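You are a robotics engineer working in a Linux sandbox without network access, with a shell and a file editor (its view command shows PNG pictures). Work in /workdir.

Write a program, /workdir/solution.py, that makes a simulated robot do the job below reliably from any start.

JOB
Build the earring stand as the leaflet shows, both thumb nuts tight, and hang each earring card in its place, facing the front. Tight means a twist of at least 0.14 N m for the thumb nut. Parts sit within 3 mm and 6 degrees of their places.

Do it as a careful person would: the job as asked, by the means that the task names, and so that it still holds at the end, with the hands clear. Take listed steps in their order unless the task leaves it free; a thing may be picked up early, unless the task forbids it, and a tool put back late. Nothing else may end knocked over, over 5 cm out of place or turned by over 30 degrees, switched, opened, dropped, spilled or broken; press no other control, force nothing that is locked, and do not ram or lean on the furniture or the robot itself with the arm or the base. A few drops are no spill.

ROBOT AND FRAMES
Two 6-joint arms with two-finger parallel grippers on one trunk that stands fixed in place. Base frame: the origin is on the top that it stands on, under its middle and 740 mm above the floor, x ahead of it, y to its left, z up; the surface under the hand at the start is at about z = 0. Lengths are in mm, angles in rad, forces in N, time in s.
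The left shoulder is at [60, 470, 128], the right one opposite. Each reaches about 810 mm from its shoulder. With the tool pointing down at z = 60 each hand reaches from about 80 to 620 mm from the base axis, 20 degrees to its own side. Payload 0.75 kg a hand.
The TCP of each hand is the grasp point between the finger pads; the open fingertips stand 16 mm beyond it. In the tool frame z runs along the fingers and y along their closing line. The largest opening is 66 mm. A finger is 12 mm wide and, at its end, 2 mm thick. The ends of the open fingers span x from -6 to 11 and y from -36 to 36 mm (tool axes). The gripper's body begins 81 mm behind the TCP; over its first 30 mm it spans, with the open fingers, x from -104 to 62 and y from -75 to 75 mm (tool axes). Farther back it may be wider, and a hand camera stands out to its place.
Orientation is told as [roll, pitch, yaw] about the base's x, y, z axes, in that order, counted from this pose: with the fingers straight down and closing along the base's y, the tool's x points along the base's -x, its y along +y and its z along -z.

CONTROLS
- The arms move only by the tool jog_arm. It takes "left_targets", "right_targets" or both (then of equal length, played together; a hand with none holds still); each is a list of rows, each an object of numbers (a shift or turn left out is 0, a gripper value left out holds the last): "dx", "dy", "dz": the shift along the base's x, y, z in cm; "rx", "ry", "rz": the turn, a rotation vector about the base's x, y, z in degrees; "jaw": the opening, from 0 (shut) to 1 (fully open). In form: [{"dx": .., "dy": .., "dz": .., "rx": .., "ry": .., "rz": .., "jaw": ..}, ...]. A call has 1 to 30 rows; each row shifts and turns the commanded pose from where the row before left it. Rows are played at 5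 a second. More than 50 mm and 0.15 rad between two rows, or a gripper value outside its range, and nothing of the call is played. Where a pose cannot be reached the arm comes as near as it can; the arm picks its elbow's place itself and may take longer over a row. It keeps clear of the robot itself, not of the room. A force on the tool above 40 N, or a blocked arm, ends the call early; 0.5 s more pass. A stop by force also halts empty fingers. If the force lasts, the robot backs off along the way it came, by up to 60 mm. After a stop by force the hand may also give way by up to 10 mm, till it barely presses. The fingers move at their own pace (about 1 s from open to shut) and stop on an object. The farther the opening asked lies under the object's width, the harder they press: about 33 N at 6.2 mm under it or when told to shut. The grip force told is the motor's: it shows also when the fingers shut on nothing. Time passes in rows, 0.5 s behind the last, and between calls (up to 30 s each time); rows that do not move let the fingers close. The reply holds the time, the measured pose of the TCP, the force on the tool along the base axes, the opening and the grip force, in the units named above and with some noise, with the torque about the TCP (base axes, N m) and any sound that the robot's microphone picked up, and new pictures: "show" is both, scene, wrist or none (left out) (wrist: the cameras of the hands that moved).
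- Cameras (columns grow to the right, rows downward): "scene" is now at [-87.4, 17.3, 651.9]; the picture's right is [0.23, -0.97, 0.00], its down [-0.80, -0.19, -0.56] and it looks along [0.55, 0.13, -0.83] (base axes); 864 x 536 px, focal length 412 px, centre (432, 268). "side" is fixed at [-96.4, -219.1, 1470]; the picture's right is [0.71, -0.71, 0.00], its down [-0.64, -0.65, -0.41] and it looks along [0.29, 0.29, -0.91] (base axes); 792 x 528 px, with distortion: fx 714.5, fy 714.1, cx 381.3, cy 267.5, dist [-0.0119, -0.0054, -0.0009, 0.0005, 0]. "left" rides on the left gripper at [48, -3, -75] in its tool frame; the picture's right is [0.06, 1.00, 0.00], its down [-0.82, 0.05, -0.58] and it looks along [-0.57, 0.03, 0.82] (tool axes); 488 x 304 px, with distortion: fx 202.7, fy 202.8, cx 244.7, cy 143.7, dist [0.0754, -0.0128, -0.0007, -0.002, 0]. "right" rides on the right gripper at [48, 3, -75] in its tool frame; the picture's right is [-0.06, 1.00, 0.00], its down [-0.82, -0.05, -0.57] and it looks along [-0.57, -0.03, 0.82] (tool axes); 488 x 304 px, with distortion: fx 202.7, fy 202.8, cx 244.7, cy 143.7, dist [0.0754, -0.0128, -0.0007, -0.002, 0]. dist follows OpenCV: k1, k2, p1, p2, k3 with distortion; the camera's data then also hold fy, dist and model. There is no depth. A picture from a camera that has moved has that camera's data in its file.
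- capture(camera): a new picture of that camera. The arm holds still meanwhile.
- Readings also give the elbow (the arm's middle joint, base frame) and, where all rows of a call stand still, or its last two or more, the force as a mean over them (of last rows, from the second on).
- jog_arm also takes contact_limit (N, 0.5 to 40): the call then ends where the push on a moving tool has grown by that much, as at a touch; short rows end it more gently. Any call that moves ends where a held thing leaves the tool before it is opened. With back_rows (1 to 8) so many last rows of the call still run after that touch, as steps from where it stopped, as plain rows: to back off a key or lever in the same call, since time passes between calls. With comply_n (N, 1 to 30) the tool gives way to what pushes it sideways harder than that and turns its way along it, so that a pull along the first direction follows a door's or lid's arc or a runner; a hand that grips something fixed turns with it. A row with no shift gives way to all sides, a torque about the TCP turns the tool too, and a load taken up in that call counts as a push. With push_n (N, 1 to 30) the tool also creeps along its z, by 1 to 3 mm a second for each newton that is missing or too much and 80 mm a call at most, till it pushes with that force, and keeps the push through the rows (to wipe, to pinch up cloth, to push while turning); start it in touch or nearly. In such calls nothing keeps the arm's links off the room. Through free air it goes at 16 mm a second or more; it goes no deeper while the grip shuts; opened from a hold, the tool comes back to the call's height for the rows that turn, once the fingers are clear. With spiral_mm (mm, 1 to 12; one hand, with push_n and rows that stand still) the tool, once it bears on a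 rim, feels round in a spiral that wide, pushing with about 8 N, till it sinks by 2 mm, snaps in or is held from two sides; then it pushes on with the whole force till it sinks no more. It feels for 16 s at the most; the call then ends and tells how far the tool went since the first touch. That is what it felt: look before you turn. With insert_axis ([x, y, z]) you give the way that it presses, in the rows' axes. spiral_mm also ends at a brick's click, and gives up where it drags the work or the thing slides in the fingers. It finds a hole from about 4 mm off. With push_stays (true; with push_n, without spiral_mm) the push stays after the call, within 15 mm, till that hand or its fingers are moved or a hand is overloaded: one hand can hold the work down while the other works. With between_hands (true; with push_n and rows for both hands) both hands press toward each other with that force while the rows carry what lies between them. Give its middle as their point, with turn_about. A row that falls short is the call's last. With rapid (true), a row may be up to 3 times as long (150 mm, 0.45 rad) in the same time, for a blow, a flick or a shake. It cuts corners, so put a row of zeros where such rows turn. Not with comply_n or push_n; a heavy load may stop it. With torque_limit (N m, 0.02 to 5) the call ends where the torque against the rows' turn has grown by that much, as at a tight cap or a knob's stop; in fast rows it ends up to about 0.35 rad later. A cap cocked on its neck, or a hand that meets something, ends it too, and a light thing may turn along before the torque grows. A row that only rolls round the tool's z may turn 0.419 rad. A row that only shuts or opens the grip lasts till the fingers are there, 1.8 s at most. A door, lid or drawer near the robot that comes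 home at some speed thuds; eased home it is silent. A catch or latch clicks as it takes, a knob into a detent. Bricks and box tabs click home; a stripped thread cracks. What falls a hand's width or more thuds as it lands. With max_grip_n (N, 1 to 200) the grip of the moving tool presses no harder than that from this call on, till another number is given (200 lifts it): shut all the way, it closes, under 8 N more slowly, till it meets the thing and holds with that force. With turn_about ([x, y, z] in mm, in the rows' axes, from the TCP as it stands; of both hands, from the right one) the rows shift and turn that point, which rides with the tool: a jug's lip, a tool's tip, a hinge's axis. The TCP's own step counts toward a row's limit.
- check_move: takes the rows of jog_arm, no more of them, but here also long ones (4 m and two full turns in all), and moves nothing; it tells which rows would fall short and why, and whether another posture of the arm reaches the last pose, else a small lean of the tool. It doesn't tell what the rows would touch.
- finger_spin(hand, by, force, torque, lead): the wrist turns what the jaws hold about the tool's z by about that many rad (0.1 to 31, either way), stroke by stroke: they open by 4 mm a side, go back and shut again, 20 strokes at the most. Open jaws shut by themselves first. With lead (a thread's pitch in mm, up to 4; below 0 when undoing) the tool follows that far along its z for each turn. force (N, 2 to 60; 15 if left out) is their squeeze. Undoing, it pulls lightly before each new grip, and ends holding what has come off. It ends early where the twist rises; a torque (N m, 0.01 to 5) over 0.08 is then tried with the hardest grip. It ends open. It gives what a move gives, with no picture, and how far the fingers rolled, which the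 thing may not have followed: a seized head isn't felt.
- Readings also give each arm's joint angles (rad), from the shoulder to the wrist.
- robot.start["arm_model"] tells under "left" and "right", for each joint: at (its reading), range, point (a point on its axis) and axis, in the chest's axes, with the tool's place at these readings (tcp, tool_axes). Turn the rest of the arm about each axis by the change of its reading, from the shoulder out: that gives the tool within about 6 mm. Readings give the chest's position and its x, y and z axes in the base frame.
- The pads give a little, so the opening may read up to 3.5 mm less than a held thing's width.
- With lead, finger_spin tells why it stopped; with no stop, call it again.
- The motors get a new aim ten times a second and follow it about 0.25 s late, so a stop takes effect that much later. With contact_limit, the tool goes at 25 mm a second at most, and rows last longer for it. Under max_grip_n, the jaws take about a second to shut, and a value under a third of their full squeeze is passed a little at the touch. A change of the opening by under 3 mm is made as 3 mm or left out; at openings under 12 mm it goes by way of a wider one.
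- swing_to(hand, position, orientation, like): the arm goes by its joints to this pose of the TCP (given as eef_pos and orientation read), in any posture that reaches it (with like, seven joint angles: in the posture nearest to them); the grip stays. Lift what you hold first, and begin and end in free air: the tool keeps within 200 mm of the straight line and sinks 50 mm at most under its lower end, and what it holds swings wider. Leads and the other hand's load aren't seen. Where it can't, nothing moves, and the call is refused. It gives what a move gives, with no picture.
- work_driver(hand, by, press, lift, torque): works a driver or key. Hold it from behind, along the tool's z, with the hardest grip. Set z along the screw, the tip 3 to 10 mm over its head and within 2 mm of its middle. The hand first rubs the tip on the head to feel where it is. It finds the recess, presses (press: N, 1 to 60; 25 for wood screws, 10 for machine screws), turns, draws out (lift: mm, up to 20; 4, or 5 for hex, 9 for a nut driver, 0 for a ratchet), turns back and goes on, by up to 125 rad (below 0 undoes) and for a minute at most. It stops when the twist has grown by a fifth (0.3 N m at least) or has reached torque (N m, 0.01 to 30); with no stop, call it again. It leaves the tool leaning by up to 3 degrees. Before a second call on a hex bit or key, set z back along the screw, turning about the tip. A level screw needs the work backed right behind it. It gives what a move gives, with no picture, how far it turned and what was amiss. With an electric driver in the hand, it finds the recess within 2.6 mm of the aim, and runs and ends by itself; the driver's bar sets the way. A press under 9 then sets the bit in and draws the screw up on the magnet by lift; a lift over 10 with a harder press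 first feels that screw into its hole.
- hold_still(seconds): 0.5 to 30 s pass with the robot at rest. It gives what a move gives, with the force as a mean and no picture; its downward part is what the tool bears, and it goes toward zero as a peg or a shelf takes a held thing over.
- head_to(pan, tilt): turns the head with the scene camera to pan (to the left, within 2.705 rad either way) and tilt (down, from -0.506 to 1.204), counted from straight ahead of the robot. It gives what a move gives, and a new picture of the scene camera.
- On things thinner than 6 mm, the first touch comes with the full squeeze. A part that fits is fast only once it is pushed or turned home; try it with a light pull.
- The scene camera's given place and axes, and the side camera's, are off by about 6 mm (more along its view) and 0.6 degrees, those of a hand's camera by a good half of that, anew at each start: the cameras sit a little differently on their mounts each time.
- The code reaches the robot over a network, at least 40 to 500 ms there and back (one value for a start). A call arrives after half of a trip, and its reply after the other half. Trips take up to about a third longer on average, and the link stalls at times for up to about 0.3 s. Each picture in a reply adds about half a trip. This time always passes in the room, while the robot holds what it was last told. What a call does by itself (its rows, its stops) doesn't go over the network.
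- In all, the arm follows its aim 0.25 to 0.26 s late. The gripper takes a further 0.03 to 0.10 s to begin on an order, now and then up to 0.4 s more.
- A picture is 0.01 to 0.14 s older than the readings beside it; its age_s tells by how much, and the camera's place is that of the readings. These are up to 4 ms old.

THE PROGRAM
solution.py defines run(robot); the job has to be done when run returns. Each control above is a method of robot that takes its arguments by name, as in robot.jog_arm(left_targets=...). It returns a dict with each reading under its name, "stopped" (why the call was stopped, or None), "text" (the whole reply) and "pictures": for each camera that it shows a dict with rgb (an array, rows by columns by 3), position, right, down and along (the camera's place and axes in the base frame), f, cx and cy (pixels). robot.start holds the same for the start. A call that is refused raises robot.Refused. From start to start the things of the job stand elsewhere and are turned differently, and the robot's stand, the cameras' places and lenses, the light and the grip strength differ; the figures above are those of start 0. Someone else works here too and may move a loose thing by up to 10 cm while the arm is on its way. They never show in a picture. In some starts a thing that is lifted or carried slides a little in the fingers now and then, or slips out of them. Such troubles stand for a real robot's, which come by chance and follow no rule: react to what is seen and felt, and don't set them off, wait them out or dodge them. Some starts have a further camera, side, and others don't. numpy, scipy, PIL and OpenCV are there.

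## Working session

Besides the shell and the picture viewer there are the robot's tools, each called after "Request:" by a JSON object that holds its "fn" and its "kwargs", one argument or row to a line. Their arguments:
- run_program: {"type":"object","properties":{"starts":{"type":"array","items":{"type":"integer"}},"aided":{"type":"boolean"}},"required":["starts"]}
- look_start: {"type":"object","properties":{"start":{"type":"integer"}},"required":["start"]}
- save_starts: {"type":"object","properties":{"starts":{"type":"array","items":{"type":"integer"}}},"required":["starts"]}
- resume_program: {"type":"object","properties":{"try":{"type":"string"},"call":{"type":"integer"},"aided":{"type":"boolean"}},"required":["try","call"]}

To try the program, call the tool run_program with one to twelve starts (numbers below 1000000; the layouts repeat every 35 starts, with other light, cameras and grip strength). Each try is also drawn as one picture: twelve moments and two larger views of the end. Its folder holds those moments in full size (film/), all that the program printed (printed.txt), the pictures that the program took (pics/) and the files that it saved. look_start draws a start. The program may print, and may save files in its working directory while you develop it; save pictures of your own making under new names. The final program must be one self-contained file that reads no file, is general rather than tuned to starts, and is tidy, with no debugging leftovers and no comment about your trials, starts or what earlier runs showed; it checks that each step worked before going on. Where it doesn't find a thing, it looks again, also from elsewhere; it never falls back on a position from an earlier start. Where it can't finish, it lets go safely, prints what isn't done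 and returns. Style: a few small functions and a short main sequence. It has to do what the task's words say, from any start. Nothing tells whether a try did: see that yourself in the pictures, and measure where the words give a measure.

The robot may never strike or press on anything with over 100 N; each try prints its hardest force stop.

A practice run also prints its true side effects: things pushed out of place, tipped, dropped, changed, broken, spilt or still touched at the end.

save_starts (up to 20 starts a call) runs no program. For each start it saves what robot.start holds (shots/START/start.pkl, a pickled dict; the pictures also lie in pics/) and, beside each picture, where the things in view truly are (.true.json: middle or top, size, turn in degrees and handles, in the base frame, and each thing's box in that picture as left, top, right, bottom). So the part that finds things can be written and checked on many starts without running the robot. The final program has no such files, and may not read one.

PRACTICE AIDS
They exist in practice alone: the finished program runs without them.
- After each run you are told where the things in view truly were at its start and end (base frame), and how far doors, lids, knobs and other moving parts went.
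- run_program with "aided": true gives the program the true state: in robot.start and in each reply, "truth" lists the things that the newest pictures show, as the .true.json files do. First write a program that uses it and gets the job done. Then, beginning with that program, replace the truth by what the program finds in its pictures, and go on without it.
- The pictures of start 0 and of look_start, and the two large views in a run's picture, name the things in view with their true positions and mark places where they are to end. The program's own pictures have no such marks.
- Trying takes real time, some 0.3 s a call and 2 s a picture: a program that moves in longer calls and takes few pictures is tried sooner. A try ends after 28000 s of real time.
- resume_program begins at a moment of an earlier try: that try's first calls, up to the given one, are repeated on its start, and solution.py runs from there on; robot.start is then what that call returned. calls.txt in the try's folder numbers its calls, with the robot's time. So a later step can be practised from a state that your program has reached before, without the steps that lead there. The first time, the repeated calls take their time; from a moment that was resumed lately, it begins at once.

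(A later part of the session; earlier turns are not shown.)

```bash
cd /workdir; cat src/m_search.py; cat sol.sh; cat sub.py
```

```text
# ---------------------------------------------------------------- finding a part that has fallen

TINTS = np.array([[1, 1, 1], [-1, 1, 0], [0, -1, 1]]).T / (1.2, 0.07, 0.07)  # log colour to brightness and two tints
HALF_TURNS = [np.diag([*signs, 1.]) for signs in ((1, 1, 1), (1, -1, -1), (-1, 1, -1), (-1, -1, 1))]


def directed_edges(level):
    """For eight directions, how sharply an image steps at each pixel; soft grain and shade count for little."""
    y, x = np.mgrid[-6:7, -6:7]
    maps = []
    for turn in np.arange(8) * np.pi / 8:
        across, along = x * np.cos(turn) + y * np.sin(turn), y * np.cos(turn) - x * np.sin(turn)
        kernels = [across * np.exp(-0.5 * (across / width) ** 2 - along ** 2 / 10) for width in (0.8, 1.7)]
        sharp, soft = (cv2.filter2D(level.astype(np.float32), -1, k / (k * across).sum()) for k in kernels)
        maps.append(np.sqrt(np.maximum((sharp * (sharp - soft)).mean(2), 0)))
    return np.array(maps)


class Sight:
    """A picture as evidence for a missing part: its colour, and edges that the known bodies do not explain."""

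    def __init__(self, view, bodies, colour):
        self.view, self.bodies, self.to_view = view, bodies, inv(view.pose).astype(np.float32)
        face, body, planes, colours = view.draw(bodies)
        self.near = (planes[face] * view.rays(np.indices(view.size).T)).sum(-1).astype(np.float32)
        hidden = np.array([shape.faces[0][2] in (MASK, PAPER) for shape, _ in bodies] + [False])[body[face]]
        free = cv2.erode((view.valid & ~hidden).astype(np.uint8), np.ones((9, 9))) > 0
        seen, expected = np.log(view.light), colours[face]
        found = directed_edges(seen)
        faint = 0.006 + 2 * np.median(found.max(0)[free])
        found = found ** 2 / (found ** 2 + faint ** 2) * (found / (found.max(0) + 1e-6)) ** 3
        drawn = directed_edges(np.random.default_rng(0).random((len(planes), 6))[face])
        drawn = (drawn > 0.03) & (drawn > 0.5 * drawn.max(0))
        new = [free & (cv2.dilate(edges.astype(np.uint8), np.ones((3, 3))) == 0) for edges in drawn]
        seen = seen - np.median((seen - expected)[free], 0)
        misfit = [norm((seen - c) @ TINTS, axis=-1) for c in (expected, np.log(np.array(colour) * 0.85 + 18))]
        tint = (np.minimum(cv2.erode(misfit[0], np.ones((3, 3))), 3.5) - np.minimum(misfit[1], 4)) / 3
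        inside = (0.6 * np.clip(tint, -0.5, 1) - 0.3 * (found.max(0) - 0.15)) * free
        self.maps = {}
        for blur in (4, 2, 1):
            maps = [cv2.dilate(edges * ok, np.ones((blur // 2 * 2 + 1,) * 2)) for edges, ok in zip(found, new)]
            maps = [m - (cv2.blur(m, (25, 25)) + 0.08) * ok for m, ok in zip(maps, new)]
            self.maps[blur] = np.int8([np.rint(120 * cv2.GaussianBlur(m, (0, 0), blur * 0.6)) for m in [*maps, inside]])

    def evidence(self, points, directions, blur):
        """How well points (x, y, z along the last axis but one) go with edges in these directions or with a face,
        from -120 to 120."""
        x, y, z = np.moveaxis(self.to_view[:3, :3] @ points + self.to_view[:3, 3:], -2, 0)
        dx, dy, dz = np.moveaxis(self.to_view[:3, :3] @ directions, -2, 0)
        near = 1 / np.maximum(z, NEAR)
        x, y = x * near, y * near
        kind = np.rint(np.arctan2(dx - x * dz, y * dz - dy) * np.float32(8 / np.pi)).astype(np.int32) & 7
        u, v = (np.clip(a * np.float32(f) + np.float32(c + 0.5), 0, n - 1).astype(np.int32)
                for a, f, c, n in zip((x, y), self.view.focal, self.view.centre, self.view.size))
        return self.maps[blur][np.where(directions.any(-2), kind, 8), v, u] * np.int16(self.near[v, u] < near * 1.02)


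class Probes:
    """Points on a shape's sharp edges, with their directions and the faces beside them, and points within its faces."""

    def __init__(self, shape, count):
        e = np.array([edge for edge in shape.edges if edge[2] @ edge[3] < 0.87])
        lengths = np.cumsum(norm(e[:, 1] - e[:, 0], axis=1))
        at = np.interp((np.arange(count) + 0.5) / count * lengths[-1], np.r_[0, lengths], np.arange(len(e) + 1))
        e = e[at.astype(int)]
        points = e[:, 0] + (at % 1)[:, None] * (e[:, 1] - e[:, 0])
        inner = points.mean(0) + (points[::3] - points.mean(0)) * np.resize([0.85, 0.6, 0.75, 0.4], (len(e[::3]), 1))
        self.points, self.directions, *self.normals = (
            np.r_[a, b].T.astype(np.float32) for a, b in
            ((points, inner), (unit(e[:, 1] - e[:, 0]), 0 * inner), (e[:, 2], 0 * inner + 1), (e[:, 3], 0 * inner - 1)))

    def facing(self, eyes):
        return np.any([eyes @ n > (n * self.points).sum(0) for n in self.normals], 0)

    def marks(self, poses, sights, blur):
        turns, shifts = poses[:, :3, :3], poses[:, :3, 3:]
        points, directions = turns @ self.points + shifts, turns @ self.directions
        return sum(sight.evidence(points, directions, blur)
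                   * self.facing(((sight.view.pose[:3, 3:] - shifts) * turns).sum(1).astype(np.float32))
                   for sight in sights).mean(1) / 120


class Ground:
    """What a missing part may rest on, and the boards that it cannot be in, unless in one of their slots."""

    def __init__(self, cell, part):
        self.tops = cell.relief([part])
        self.boards = Relief([(p.shape, raised(cell.where(p), -10 * (p.name == "tray" or part.name not in CARDS)))
                              for p in cell.parts if p.name in ("base", "rack", "tray")])

    def amiss(self, points):
        """By how much these points are sunk into a board or float in the air."""
        return np.maximum(self.boards.lift(points) - 4, 0) + np.maximum(-self.tops.lift(points, 4) - 3, 0)


def many(turns, shifts):
    poses = np.tile(np.eye(4, dtype=np.float32), (len(shifts), 1, 1))
    poses[:, :3, :3], poses[:, :3, 3] = turns.as_matrix(), shifts
    return poses


def random_turns(size, count, rng):
    """Ways in which a thing of this size may lie, lean or stand; lying is the most likely."""
    faces = Rotation.from_euler("xy", [(0, 90), (90, 0), (0, 0), (0, -90), (-90, 0), (180, 0)], degrees=True)
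    lying = faces[rng.choice(6, count, p=np.tile(size ** -0.7, 2) / 2 / (size ** -0.7).sum())]
    tilts = rng.normal(size=(count, 3)) * rng.choice([0.03, 0.15, 0.45], (count, 1))
    return Rotation.from_rotvec(tilts) * Rotation.from_euler("z", rng.uniform(0, 2 * np.pi, (count, 1))) * lying


def rough_poses(sights, probes, turns, relief, centre, reach, top, step=4):
    """For each turn, the best place on a grid round the centre that is neither in mid-air nor above the top."""
    rim, span = int(norm(probes.points, axis=0).max() / step) + 2, 2 * reach // step
    tops = np.clip(relief.under(centre[:2] - reach + step * np.indices((span, span)).T, rim * step), 52, top)
    in_air = np.arange(0, tops.max() + 1, step)[:, None, None] > tops
    levels = len(in_air)
    size, corner = (2 * rim + levels, span + 2 * rim, span + 2 * rim), np.r_[centre[:2] - reach - rim * step, 0]
    grid = (np.indices(size).reshape(3, -1)[::-1] * step + corner[:, None]).astype(np.float32)
    kinds = np.array([pose(rpy=(0, up, turn))[:3, 0] for up, count in ((0, 8), (40, 4), (-40, 4), (90, 1))
                      for turn in np.arange(count) * 180 / count] + [np.zeros(3)], np.float32)
    volumes = np.array([(2 * sum(sight.evidence(grid, kind[:, None], 4) for sight in sights) // len(sights))
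                        .reshape(size) for kind in kinds])
    shifts = []
    for turn in turns.as_matrix():
        cells = np.rint(turn @ probes.points / step).astype(int)
        kind = np.where(probes.directions.any(0), abs(kinds @ turn @ probes.directions).argmax(0), -1)
        offset, total = np.array([rim, rim, -cells[2].min()]), in_air * np.int16(-9999)
        for k, x, y, z in np.c_[kind, cells.T + offset][probes.facing(turn[2] * 300)]:
            total += volumes[k, z:z + levels, y:y + span, x:x + span]
        shifts.append(corner + step * (np.unravel_index(total.argmax(), total.shape)[::-1] + offset))
    return many(turns, shifts)


def likely_poses(shape, sights, ground, centre, reach, top, count=4000):
    """The poses of a shape that go best with the sights and rest on something."""
    rng, middle, size = np.random.default_rng(len(sights)), pose(shape.middle), np.ptp(shape.points, axis=0)
    few, more = (Probes(shape.at(inv(middle)), number) for number in (60, 180))
    levers = np.hypot(np.roll(size, 1), np.roll(size, 2)) / 2

    def marks(poses, probes, blur):
        amiss = ground.amiss(np.moveaxis(poses[:, :3, :3] @ few.points + poses[:, :3, 3:], 1, 2))
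        batches = np.array_split(poses, len(poses) // 500 + 1)
        return np.concatenate([probes.marks(batch, sights, blur) for batch in batches]) - amiss / 50

    poses = rough_poses(sights, few, random_turns(size, count, rng), ground.tops, centre, reach, top)
    poses = poses[np.argsort(-marks(poses, few, 4))]
    for keep, probes, blur, rounds in ((300, few, 4, 3), (100, few, 2, 6), (8, more, 2, 5), (12, more, 1, 14)):
        coarse = np.c_[poses[:, :3, 3] / 12, poses[:, :3, :2].reshape(-1, 6) * 2]
        poses = poses[np.sort(np.unique(np.rint(coarse), axis=0, return_index=True)[1])[:keep]]
        if keep == 8:
            poses = (poses[:, None] @ np.float32(HALF_TURNS)).reshape(-1, 4, 4)
        for _ in range(rounds):
            steps = rng.normal(size=(len(poses), 50, 6)) * rng.choice([0.3, 1, 2.5], (len(poses), 50, 1)) * blur
            steps = (steps * rng.choice([0, 1], steps.shape) * (np.arange(50) > 0)[:, None]).reshape(-1, 6)
            changes = many(Rotation.from_rotvec(steps[:, 3:] / levers), steps[:, :3] * (size / 100 + 0.6))
            tries = np.repeat(poses, 50, 0) @ changes
            found = marks(tries, probes, blur).reshape(-1, 50)
            poses = tries[np.arange(len(poses)) * 50 + found.argmax(1)]
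        poses = poses[np.argsort(-found.max(1))]
    return list(poses[:10] @ inv(middle))


def sights_of(cell, part, point, distance, count):
    """Looks at a point from as many sides as the hand can get to, from farther off where it lacks room."""
    relief, tools, sights = cell.relief(), [], []
    for azimuth in np.arange(count) * 360 / count + distance:
        for farther in (0, 50, 100):
            ways = [looking_at(point, distance + farther, azimuth + aside, up, 24)
                    for up in (58, 68) for aside in (0, -20, 20)]
            marks = np.array([cell.awkwardness(way, 66, relief) for way in ways]) + (0, 1, 1, 2, 3, 3)
            if marks.min() < 20:
                tools.append(ways[marks.argmin()])
                break
    for tool in sorted(tools, key=lambda tool: cell.leaning(tool)[1][5]):
        with suppress(Trouble):
            cell.travel(tool, jaw=66)
        cell.look(*World.FLAT)
        others = cell.bodies([other for other in cell.parts if other is not part])
        sights.append(Sight(cell.picture(), others, part.shape.faces[0][2]))
    return sights


def refined(shape, m, sights, ground):
    """Fits a shape to the sights one after the other; tells how well its edges and colours match, and its pose."""
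    cov, scores, weights = spread(3, 4), [0], [40]
    for sight in sights:
        fit = Fit(sight.view, shape, inv(sight.view.pose) @ m, cov, sight.bodies)
        if fit.share > 0.35:
            m, cov = sight.view.pose @ fit.pose, fit.cov + spread(1.2, 0.7)
        scores.append(fit.share + likeness(sight.view, shape, fit.pose, sight.bodies))
        weights.append(fit.count)
    return np.average(scores, weights=weights) - min(ground.amiss(place(m, shape.points)) / 25, 0.5), m


def look_closely(cell, part, sights):
    """Finds a part's exact pose from near by, also if it lies the other way round; tells how well it fits."""
    middle, size = pose(part.shape.middle), norm(np.ptp(part.shape.points, axis=0))
    near, ground = sights_of(cell, part, cell.middle(part), 150 + size / 3, 5), Ground(cell, part)
    guesses = [cell.where(part) @ middle @ turn @ inv(middle) for turn in HALF_TURNS]
    if sights:
        guesses += likely_poses(part.shape, sights + near, ground, cell.middle(part), 24, 200, 12000)
    score, m = max((refined(part.shape, m, near, ground) for m in guesses), key=mark_of)
    cell.world.put("stray", m, 1.2, 2)
    part.frame, part.at = "stray", np.eye(4)
    sights += near
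    return score


def search(cell, part):
    """Finds a part that is not where it should be: round where it was lost, in the stand and round the rest."""
    sights, home, best = [], cell.where(part), (0.67, None)
    part.shape = WHOLE_NUT if part.name == "nut" else part.shape
    stand, rack, tray = (cell.world.where(frame)[:3, 3] for frame in World.FLAT)
    regions = [(centre, 180, 52) for centre in (part.sought_at, part.sought_at, tray, stand, rack)]
    regions.insert(1, (stand, 120, 200))
    for k, (centre, reach, top) in enumerate(regions):
        part.frame, part.at = "table", home
        sights += sights_of(cell, part, np.r_[centre[:2], top / 3], 120 + reach + len(sights), 6)
        ground = Ground(cell, part)
        guesses = [home, *likely_poses(part.shape, sights, ground, centre, reach, top)]
        part.at = max((refined(part.shape, m, sights, ground) for m in guesses), key=mark_of)[1]
        best = max(best, (look_closely(cell, part, sights), cell.where(part)), key=mark_of)
        if best[0] > 0.84 - 0.03 * k:
            break
    if best[1] is None:
        raise Trouble(f"the {part.name} is not to be found")
    cell.world.put("stray", best[1], 1.2, 2)
    part.sought_at = None
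#!/bin/bash
# sol.sh "args of main" [module]
cat > /workdir/solution.py <<X
import sys; sys.path.insert(0,'/workdir')
from ${2:-devcell} import main
def run(robot): main(robot$1)
X
def sub(f,a,b):
    f='/workdir/src/'+f;s=open(f).read();assert s.count(a)==1,(f,a,s.count(a));open(f,'w').write(s.replace(a,b))
```

```bash
cd /workdir; cat src/d_arm.py; cat devcell.py; cat exp_vise.py
```

```text
# ---------------------------------------------------------------- the arm

DOWN = np.diag([-1., 1, -1, 1])
CAMERA = pose((48, -3, -75)) @ from_vec(np.r_[0, 0, 0, np.radians([-28.06, -26.44, 83.61])])
TIP = pose((-4, 0, -15.3))  # from between the fingertips to the TCP
JOINTS = [0, 1, 3, 4, 5, 6]
BANDS = np.radians([0.2, 0.5, 0.4, 0.1, 0.12, 0.25])  # how far each joint stops short of its aim


class Trouble(Exception):
    """A step did not work."""


class Arm:
    """Moves an arm along paths of joint angles. It learns how far the joints sag and lag, and aims ahead by that."""

    def __init__(self, robot, hand):
        self.robot, self.hand = robot, hand
        model = robot.start["arm_model"][hand]
        chest = np.array(robot.start["chest position"])
        self.zero, self.range = np.array(model["at"])[JOINTS], np.array(model["range"])[JOINTS]
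        self.axes, self.points = unit(np.array(model["axis"])[JOINTS]), np.array(model["point"])[JOINTS] + chest
        self.home = pose(model["tcp"] + chest)
        self.home[:3, :3] = Rotation.from_matrix(np.array(model["tool_axes"]).T).as_matrix()
        self.shoulder = self.points[1]
        self.read(robot.start)
        self.lag = np.r_[np.zeros(6), np.radians([1, 0.5]), BANDS]
        self.doubt = np.diag(np.r_[np.zeros(6), np.radians([0.4, 0.3]), BANDS / 3] ** 2)
        self.restart()

    def chain(self, q):
        """The tool's pose at these joint angles, and how it shifts and turns with each of them."""
        r, t, axes, points = np.eye(3), np.zeros(3), [], []
        for axis, point, angle in zip(self.axes, self.points, q - self.zero):
            axes.append(r @ axis)
            points.append(r @ point + t)
            turn = cv2.Rodrigues(axis * angle)[0]
            r, t = r @ turn, t + r @ (point - turn @ point)
        m = np.eye(4)
        m[:3, :3], m[:3, 3] = r @ self.home[:3, :3], r @ self.home[:3, 3] + t
        return m, np.c_[np.cross(axes, m[:3, 3] - np.array(points)), axes].T

    def bearing(self, point):
        return np.arctan2(*(point - self.shoulder)[1::-1])

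    def posture(self, tool, q=None):
        """The joint angles for a pose: those nearest to q, or else with the elbow up."""
        if q is None:
            swing = self.bearing(tool[:3, 3])
            q = np.array([swing, 0.3, 1.3, 0, 1.5, swing - turn_about_z(tool @ DOWN)])
            q[[0, 5]] *= self.axes[0, 2]
        for _ in range(14):
            m, jacobian = self.chain(q)
            step = np.linalg.solve(jacobian, difference(tool, m))
            q = q + step * min(1, 0.5 / max(abs(step).max(), 1e-9))
            if abs(step).max() < 2e-3:
                return np.r_[q[:5], wrap(q[5])]
        raise Trouble("a pose is out of the arm's reach")

    def read(self, reply):
        self.reply, self.width = reply, reply[self.hand + "_grip_width"]
        tool = pose(reply[self.hand + "_eef_pos"], np.degrees(reply[self.hand + "_orientation"])) @ DOWN
        self.q = np.array(reply[self.hand + "_joint angles"])[JOINTS]
        if self.q[2] > 0.3:  # a stretched arm's pose tells little about its joints
            with suppress(Trouble):
                self.q = self.posture(tool, self.q)

    def paced(self, waypoints, speed):
        """Joint angles, row by row, that lead through the waypoints, easing in and out."""
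        waypoints = np.array([self.goal, *waypoints])
        places = np.array([self.chain(q)[0][:3, 3] for q in waypoints])
        lengths, turns = norm(np.diff(places, axis=0), axis=1), abs(np.diff(waypoints, axis=0)).max(1)
        times = np.r_[0, np.cumsum(np.maximum(lengths / speed, turns / 0.125) + 1e-6)]
        count = int(np.ceil(times[-1] + min(times[-1], 2)))
        pace = np.minimum(np.minimum(np.arange(count) + 1, count - np.arange(count)), 3)
        return np.array([np.interp(np.cumsum(pace) / pace.sum() * times[-1], times, j) for j in waypoints.T]).T

    def lags(self, q):
        """What each figure of the lag adds to the joints' aim: an offset of the command, sag and friction."""
        tool, jacobian = self.chain(q)
        axes, sag = np.eye(6), np.zeros((6, 2))
        axes[3:, 3:], sag[1, 0], sag[2, 1] = tool[:3, :3], jacobian[2, 1] / 500, jacobian[2, 2] / 300
        return np.c_[np.linalg.solve(jacobian, axes), sag, np.diag(self.way)]

    def restart(self):
        """At first, and after a stop, the arm is aimed about where it is."""
        self.goal, self.way, self.missed = self.q, np.zeros(6), np.zeros(6)
        self.lag[:6], self.doubt[:6], self.doubt[:, :6] = 0, 0, 0
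        self.doubt[:6, :6] = spread(2.5, 0.7)
        self.command = self.chain(self.q + self.lags(self.q) @ self.lag)[0]

    def rows(self, path, nudge=0):
        """The rows that take the arm's goal along a path."""
        rows = []
        for q in path:
            moving = abs(q - self.goal) > 8e-4
            self.goal, self.way = np.where(moving, q, self.goal), np.where(moving, np.sign(q - self.goal), self.way)
            before, self.command = self.command, self.chain(self.goal + self.lags(self.goal) @ self.lag + nudge)[0]
            step = difference(self.command, before)
            parts = int(max(norm(step[:3]) / 49, norm(step[3:]) / 0.148)) + 1
            rows += [row(step / parts) for _ in range(parts)]
        return rows

    def roll(self, angle, rate):
        """The rows that turn the last joint alone to this angle, by rate degrees each."""
        turn = self.chain(self.goal + self.lags(self.goal)[:, 6:] @ self.lag[6:])[1][3:, 5] * (angle - self.goal[5])
        self.command[:3, :3] = Rotation.from_rotvec(turn).as_matrix() @ self.command[:3, :3]
        self.goal, count = np.r_[self.goal[:5], angle], int(norm(turn) / np.radians(rate)) + 1
        return [row(np.r_[0, 0, 0, turn / count]) for _ in range(count)]

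    def relax(self):
        """The rows that leave the arm resting where it is, pulling in no direction."""
        self.goal, self.way = self.q, np.zeros(6)
        return self.rows([self.q])

    def send(self, rows, **options):
        """Plays rows; tells whether they ran to their end."""
        rows = rows + [{}]
        for k in range(0, len(rows), 30):
            self.read(self.robot.jog_arm(**{self.hand + "_targets": rows[k:k + 30]}, **options))
            if self.reply["stopped"] or "out of reach" in self.reply["text"]:
                self.restart()
                return False
        return True

    def follow(self, path, jaw=None, pressing=False, nudge=0):
        """Plays a path. When pressing, the aim stays beyond where the tool has come to rest."""
        start, rows = self.q, self.rows(path, nudge) or [{}]
        if jaw is not None:
            rows[len(rows) // 2].update(opening(jaw))
        if not self.send(rows):
            raise Trouble("a move was cut short: " + (self.reply["stopped"] or "out of reach"))
        if not pressing:
            self.missed, h = wrap(self.goal - self.q), self.lags(self.goal)
            noise = np.where(abs(self.q - start) > 0.01, 0.0035, 0.01) + np.maximum(abs(self.missed) - 0.02, 0)
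            gain = self.doubt @ h.T @ inv(h @ self.doubt @ h.T + np.diag(noise ** 2))
            self.lag, self.doubt = self.lag + gain @ (self.missed + nudge), self.doubt - gain @ h @ self.doubt
            self.doubt[:6, :6] += spread(0.15, 0.03)
            self.goal = self.q

    def swing(self, tool, like):
        """Goes by the joints to a pose, in a posture like the given one."""
        turns = Rotation.from_matrix((tool @ DOWN)[:3, :3]).as_euler("xyz")
        self.read(self.robot.swing_to(hand=self.hand, position=tool[:3, 3].tolist(), orientation=turns.tolist(),
                                      like=np.insert(self.posture(tool, like), 2, 0).tolist()))
        self.restart()

    def grip(self, width, force=200):
        self.send([opening(width)], max_grip_n=force)

    def twist(self):
        """The torque against a clockwise turn of the fingers."""
        return -self.chain(self.q)[0][:3, 2] @ self.reply[self.hand + "_torque"]


def row(step):
    return dict(zip(("dx", "dy", "dz", "rx", "ry", "rz"), np.r_[step[:3] / 10, np.degrees(step[3:])].tolist()))


def opening(width):
    return {"jaw": min(width / 66, 1.)}


def difference(a, b):
    """The shift and the turn, along the base's axes, that take pose b to pose a."""
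    return np.r_[a[:3, 3] - b[:3, 3], Rotation.from_matrix(a[:3, :3] @ b[:3, :3].T).as_rotvec()]


def turn_about_z(m):
    return np.arctan2(m[1, 0], m[0, 0])


def upright(m):
    return pose(m[:3, 3], (0, 0, np.degrees(turn_about_z(m))))


def tilt(m):
    """By how many degrees a pose's z axis leans."""
    return np.degrees(np.arccos(np.clip(m[2, 2], -1, 1)))


def wrap(angle):
    return (angle + np.pi) % (2 * np.pi) - np.pi


def hand_at(tips, yaw=0, pitch=0, roll=0):
    """The tool's pose with the fingertips at a point, pointing down; at yaw 0 its camera is on the -x side."""
    return pose(tips, (roll, pitch, yaw)) @ DOWN @ TIP


def raised(m, height):
    return pose((0, 0, height)) @ m


"development harness: logging, overlays, checkpoints"
import sys; sys.path.insert(0,'/workdir')
import dev,copy
from dev import *
from devrun import Rec
from exlib import aim
P=lambda t:pose(t['centre'][:2]+[0],(0,0,t['yaw']))
def log(*a):
    with open('log.txt','a') as f: print(*a,file=f)
def d6(m): v=to_vec(m);return np.r_[v[:3],np.degrees(v[3:])]
_look,_observe,_locate,_follow,_grip=Cell.look,Cell.observe,Cell.locate,Arm.follow,Arm.grip
def snap(c):
    W=c.world
    pickle.dump((c.robot.n,W.where('camera'),W.where(),c.arm.width,[(p.name,p.frame,c.where(p)) for p in c.parts]),open('states.pkl','ab'))
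def look(c,*frames):
    out=_look(c,*frames);snap(c);return out
def observe(c,frame,*a,**k):
    W=c.world;g=inv(W.where())@W.where(frame);r=_observe(c,frame,*a,**k);e=difference(inv(g),inv(W.where(frame))@W.where())
    log(c.robot.n,'  observe',frame,'%.2f'%r,-e[:3].round(1),-np.degrees(e[3:]).round(1));return r
def locate(c,part,*a,**k):
    g=part.at;r=_locate(c,part,*a,**k);log(c.robot.n,'  locate',part.name,part.frame,r,'%.2f/%d'%(dev.LAST.share,dev.LAST.count),d6(inv(g)@part.at).round(1));snap(c);return r
def follow(a,path,*b,**k):
    _follow(a,path,*b,**k)
    if len(path):
        e=difference(a.chain(a.q)[0],a.chain(path[-1])[0])
        log(a.robot.n,a.hand[0],'t%.0f'%a.reply['time'],'rows',len(path),a.chain(a.q)[0][:3,3].round(),'err',e[:3].round(1),np.degrees(e[3:]).round(1),'F',a.reply[a.hand+'_force'],'w',a.width,a.reply['stopped'] or '')
_send=Arm.send
def send(a,rows,**k):
    r=_send(a,rows,**k);t=[l for l in a.reply['text'].split('\n') if 'heard' in l]
    if t or not r or (rows and all(x.get('dx',0)==0 for x in rows) and sum(x.get('rz',0) for x in rows)<-1): log(a.robot.n,'send t%.0f'%a.reply['time'],'j6 %.0f twist %.2f'%(np.degrees(a.q[5]),a.twist()),a.width,(a.reply['stopped'] or '')[:75],*t)
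    return r
Arm.send=send
def grip(a,*b,**k):
    _grip(a,*b,**k);log(a.robot.n,'grip',b,a.width,a.reply[a.hand+'_finger_force'])
_fit=Fit.__init__
def fit(f,*a,**k): _fit(f,*a,**k);dev.LAST=f
Fit.__init__=fit
Cell.look,Cell.observe,Cell.locate,Arm.follow,Arm.grip=look,observe,locate,follow,grip
def checkpoint(c,tag,quiet=False):
    job=c.__dict__.pop('job',None);rb=c.robot;n=rb.n;c.robot=c.arm.robot=None;v,c.view=c.view,None
    if hasattr(c,'right'): c.right.robot=None
    pickle.dump((n,c),open('cp_%s.pkl'%tag,'wb'));c.robot=c.arm.robot=rb;c.view=v;c.job=job
    if hasattr(c,'right'): c.right.robot=rb
    if not quiet: print('checkpoint',tag,n)
def restore(robot,d,tag):
    n,c=pickle.load(open('/workdir/runs/%s/cp_%s.pkl'%(d,tag),'rb'));rb=Rec(robot,n);c.robot=c.arm.robot=rb
    W=c.world
    if len(W.x)==35:
        k=np.r_[:26,26,27,31,32,33,37,38,39,43];x,cov=np.zeros(56),np.zeros((56,56));W.origins={}
        for j,f in enumerate(W.FLAT):
            v=W.x[26+3*j:29+3*j];W.origins[f]=from_vec([v[0],v[1],0,0,0,v[2]]);T=np.eye(35);T[26+3*j:28+3*j,26+3*j:28+3*j]=W.origins[f][:2,:2].T;W.cov=T@W.cov@T.T
        x[:26]=W.x[:26];cov[np.ix_(k,k)]=W.cov;W.x,W.cov=x,cov
    if not hasattr(c,'right'):
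        rb.start={**pickle.load(open('/workdir/runs/%s/rec.pkl'%d,'rb'))[2],**rb.start};c.right=Arm(rb,'right')
        c.world.put('vise',VISE,0,0);c.add('vise',WRIST,'vise');note_vise(c)
        for p in c.parts: p.taken_from=p.sought_at=None
    if hasattr(c,'right'): c.right.robot=rb
    for p in c.parts: p.askew=getattr(p,'askew',False);p.firm=getattr(p,'firm',p.name not in CARDS and (p.name,p.frame)!=('sign','stand'))
    for p in c.parts: p.home,p.aim,p.made_way=getattr(p,'home','stand'),getattr(p,'aim',0),getattr(p,'made_way',[])
    return c
TRAY_ORDER=(('black','cream','teal'),('cream','pink','black'),('black','teal','pink'))
slot=lambda i,j:pose((56*i,56*j,6),(-1.3,0,0))@pose((0,3.15,48.4))
def aided_cell(robot):
    rb=Rec(robot);c=Cell(rb);c.right=Arm(rb,'right');T=rb.start['truth']
    by=lambda n:[t for t in T if t['name']==n]
    c.world.put('stand',P(by('earring stand base')[0]),3,1)
    c.world.put('rack',P(min(by('stepped side'),key=lambda t:t['centre'][1])),3,1)
    cards=by('earring card');c.world.put('tray',pose([*np.mean([t['centre'][:2] for t in cards],0),0],(0,0,cards[0]['yaw']))@pose((0,-3,0)),3,1)
    c.add('base',BASE,'stand');c.add('rack',RACK,'rack');c.add('tray',TRAY,'tray')
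    for x in (0,-40): c.add('side',SIDE,'rack',pose((x,-2,16)))
    for x in (114,88,62): c.add('rail',RAIL,'rack',pose((x,-8,22),(0,0,90)))
    c.add('sign',SIGN,'rack',pose((36,-8,22),(0,0,90)))
    for j,r in enumerate(TRAY_ORDER):
        for i,k in enumerate(r): c.add(k,CARDS[k],'tray',slot(i-1,j-1))
    return c
def right_to(c,m,**k):
    a=c.right;a.follow(a.paced([a.posture(m)],35),**k)
def show(c,t,d,az,el):
    try: right_to(c,aim(t,d,az,el,18),show='wrist')
    except Trouble: log('unreachable show')
def calib(c):
    S=c.world.where('stand')
    c.travel(aim(S[:3,3],260,0,75,15));c.look('tool','stand','rack','tray')
    c.travel(aim(S[:3,3],230,60,70,15),jaw=35);c.look('tool','stand','rack')
    c.travel(aim(S[:3,3],240,-80,70,15),jaw=66);c.look('stand','tray')
def watch(rb):
    "logs true jumps of things between pictures (aided runs)"
    put=rb.put;last={}
    def put2(name,kw,r):
        put(name,kw,r)
        for t in r.get('truth') or []:
            if t['name']=='earring stand base':
                p=np.r_[t['centre'][:2],t['yaw']]
                if 'p' in last and norm(p-last['p'])>3: log(rb.n,'TRUE base moved',(p-last['p']).round())
                last['p']=p
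    rb.put=put2;return rb
NAMES={'side':'stepped side','rail':'card rail','sign':'stall sign',**{k:'earring card' for k in CARDS}}
def dump(c,part,far,near,found):
    T=[t for t in c.robot.last.get('truth') or [] if t['name']==NAMES.get(part.name)];m=c.where(part);p=c.middle(part)
    V=lambda S:[(cv2.imencode('.png',s.view.rgb)[1],s.view.valid,s.view.focal,s.view.centre,s.view.pose) for s in S]
    pickle.dump(dict(name=part.name,far=V(far),near=V(near),centre=part.sought_at,m=m,found=found,truth=T,tool=inv(c.world.where('camera'))@c.world.where(),parts=[(q.name,q.frame,c.where(q)) for q in c.parts if q is not part],right=c.right.width),open('search_%d.pkl'%c.robot.n,'wb'))
    t=min(T,key=lambda t:norm(p-t['centre'])) if T else None
    log(c.robot.n,'NEAR',part.name,len(near),[round(float(s),2) for s,_ in found],p.round(),'tilt %.0f'%tilt(m),'TRUE',t and ((p-t['centre']).round(),t['tilt']))
FOUND=[];_refined,_closely,_pick,_put=dev.refined,dev.look_closely,dev.pick_up,World.put
def refined(*a): r=_refined(*a);FOUND.append(r);return r
def look_closely(c,part,sights):
    n=len(sights);log(c.robot.n,'FAR',[round(float(s),2) for s,_ in FOUND]);FOUND.clear()
    r=_closely(c,part,sights);dump(c,part,sights[:n],sights[n:],list(FOUND));FOUND.clear();return r
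def pick_up(c,part,hold,width):
    log(c.robot.n,'HOLD',width,d6(hold@inv(TIP))[:3].round(),round(tilt(c.where(part)@hold@DOWN)),Room(c,part).mark(c.where(part)@hold,width+12),part.name!='nut' and passing(part,hold,width)[::2]);return _pick(c,part,hold,width)
def put(W,name,m,mm,deg):
    if name in W.FLAT and name in W.origins and mm==8: log(W.arm.robot.n,'MOVED',name,d6(inv(W.where(name))@m).round())
    return _put(W,name,m,mm,deg)
dev.refined,dev.look_closely,dev.pick_up,World.put=refined,look_closely,pick_up,put
_plan,_move=dev.best_plan,dev.move
def best_plan(c,part):
    S=inv(c.world.where('stand'));m=S@c.where(part);t=time.time();checkpoint(c,'plan%d'%c.robot.n,True)
    log(c.robot.n,'PLAN for',part.name,'at',place(m,part.shape.middle).round(),'z',m[:3,2].round(1),'y',m[:3,1].round(1))
    r=moves,stroke,pick=_plan(c,part)
    log(c.robot.n,'PLAN',[(p.name,round(p.at[1,3]),h,s[:3,3].round().tolist()) for p,h,s in moves],stroke and ('push',(S[:3,:3]@(stroke[1]-stroke[0])[:3,3]).round(),round(tilt(stroke[0]@DOWN))),pick and ('pick',pick[1]),'%.0fs'%(time.time()-t));return r
def move(c,part,home,seat):
    log(c.robot.n,'MOVE',part.name,home,seat[:3,3].round());return _move(c,part,home,seat)
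dev.best_plan,dev.move=best_plan,move
_lc=dev.locate_card
def locate_card(c,card,*a,**k):
    g=card.at;r=_lc(c,card,*a,**k);log(c.robot.n,'  card',card.name,card.frame,r,d6(inv(g)@card.at).round(1));snap(c);return r
dev.locate_card=locate_card
def main(robot,start=None,until=99,TRIES=5,ks=None,before=None):
    import traceback
    out=[]
    def say(*a):
        log(c.robot.n,*a)
        if a[0].startswith('Not done'): out.append(a[0])
        if a[0]=='Trouble:': out.append('%d:%s'%(k,str(a[1]).replace('a move was cut short: stopped in row','')[:44]))
    dev.print=say;dev.d6=d6;dev.TRIES=TRIES;k=0
    c=None
    try:
        if start:
            c=restore(robot,*start);watch(c.robot);k=start[1]
        else: c=Cell(watch(Rec(robot)));survey(c)
        S=c.job=steps(c)
        for k in ks or range(k,min(until,len(S))):
            log(c.robot.n,'STEP',k,S[k][1].__name__);checkpoint(c,k,quiet=True)
            if before: before(c,k)
            attempt(c,*S[k][1:])
        out.append('DONE')
    except (Trouble,Failure) as e: out.append('FAILED %d@%d'%(k,c.robot.n))
    except Exception as e: log(traceback.format_exc());out.append('CRASH %d %r'%(k,e))
    try:
        import judge
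        out.append(judge.judge(c.robot.capture(camera='scene').get('truth') or []))
    except Exception as e: out.append(repr(e))
    print(out)
"dev: injected drops at the given steps, with recovery"
from devcell import *
import devcell,traceback
INJ={'on':None}
_travel=Cell.travel
def travel(c,target,jaw=None,**k):
    if INJ['on'] is not None and any(p.frame=='tool' for p in c.parts): INJ['now']=INJ['on'];INJ['on']=None
    return _travel(c,target,jaw,**k)
Cell.travel=travel
_fol=Arm.follow
def follow(a,path,*b,**k):
    if INJ.get('now') is not None:
        d=np.cumsum(norm(np.diff([a.chain(q)[0][:3,3] for q in [a.goal,*path]],axis=0),axis=1))
        j=min(int(np.searchsorted(d,INJ['now'])),len(path)-3);INJ['now']=None
        rows=a.rows(path[:j+4])+[{}]*3
        j=max(j-1,0);rows[j].update(opening(a.width+10));rows[min(j+5,len(rows)-1)].update(opening(0))
        a.send(rows+[{}]*4);a.goal=a.q
        raise Trouble('injected drop')
    return _fol(a,path,*b,**k)
Arm.follow=follow
def main(robot,plan):
    "plan: start -> (steps, {step: mm along the travel})"
    s=int(os.getcwd().split('start')[-1]);ks,drop=plan[s]
    def before(c,k):
        if isinstance(drop.get(k),tuple):
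            card=c.job[k][2];seat,home=card.seat,(card.frame,card.at);x,y,z=drop[k]
            card.seat=pose((x,y,z));attempt(c,fit_card,card);card.seat=seat;card.frame,card.at=home;card.sought_at=c.middle(card);log(c.robot.n,'HOOKED')
        else: INJ['on']=drop.get(k)
    devcell.main(robot,ks=ks,before=before,TRIES=4)
```

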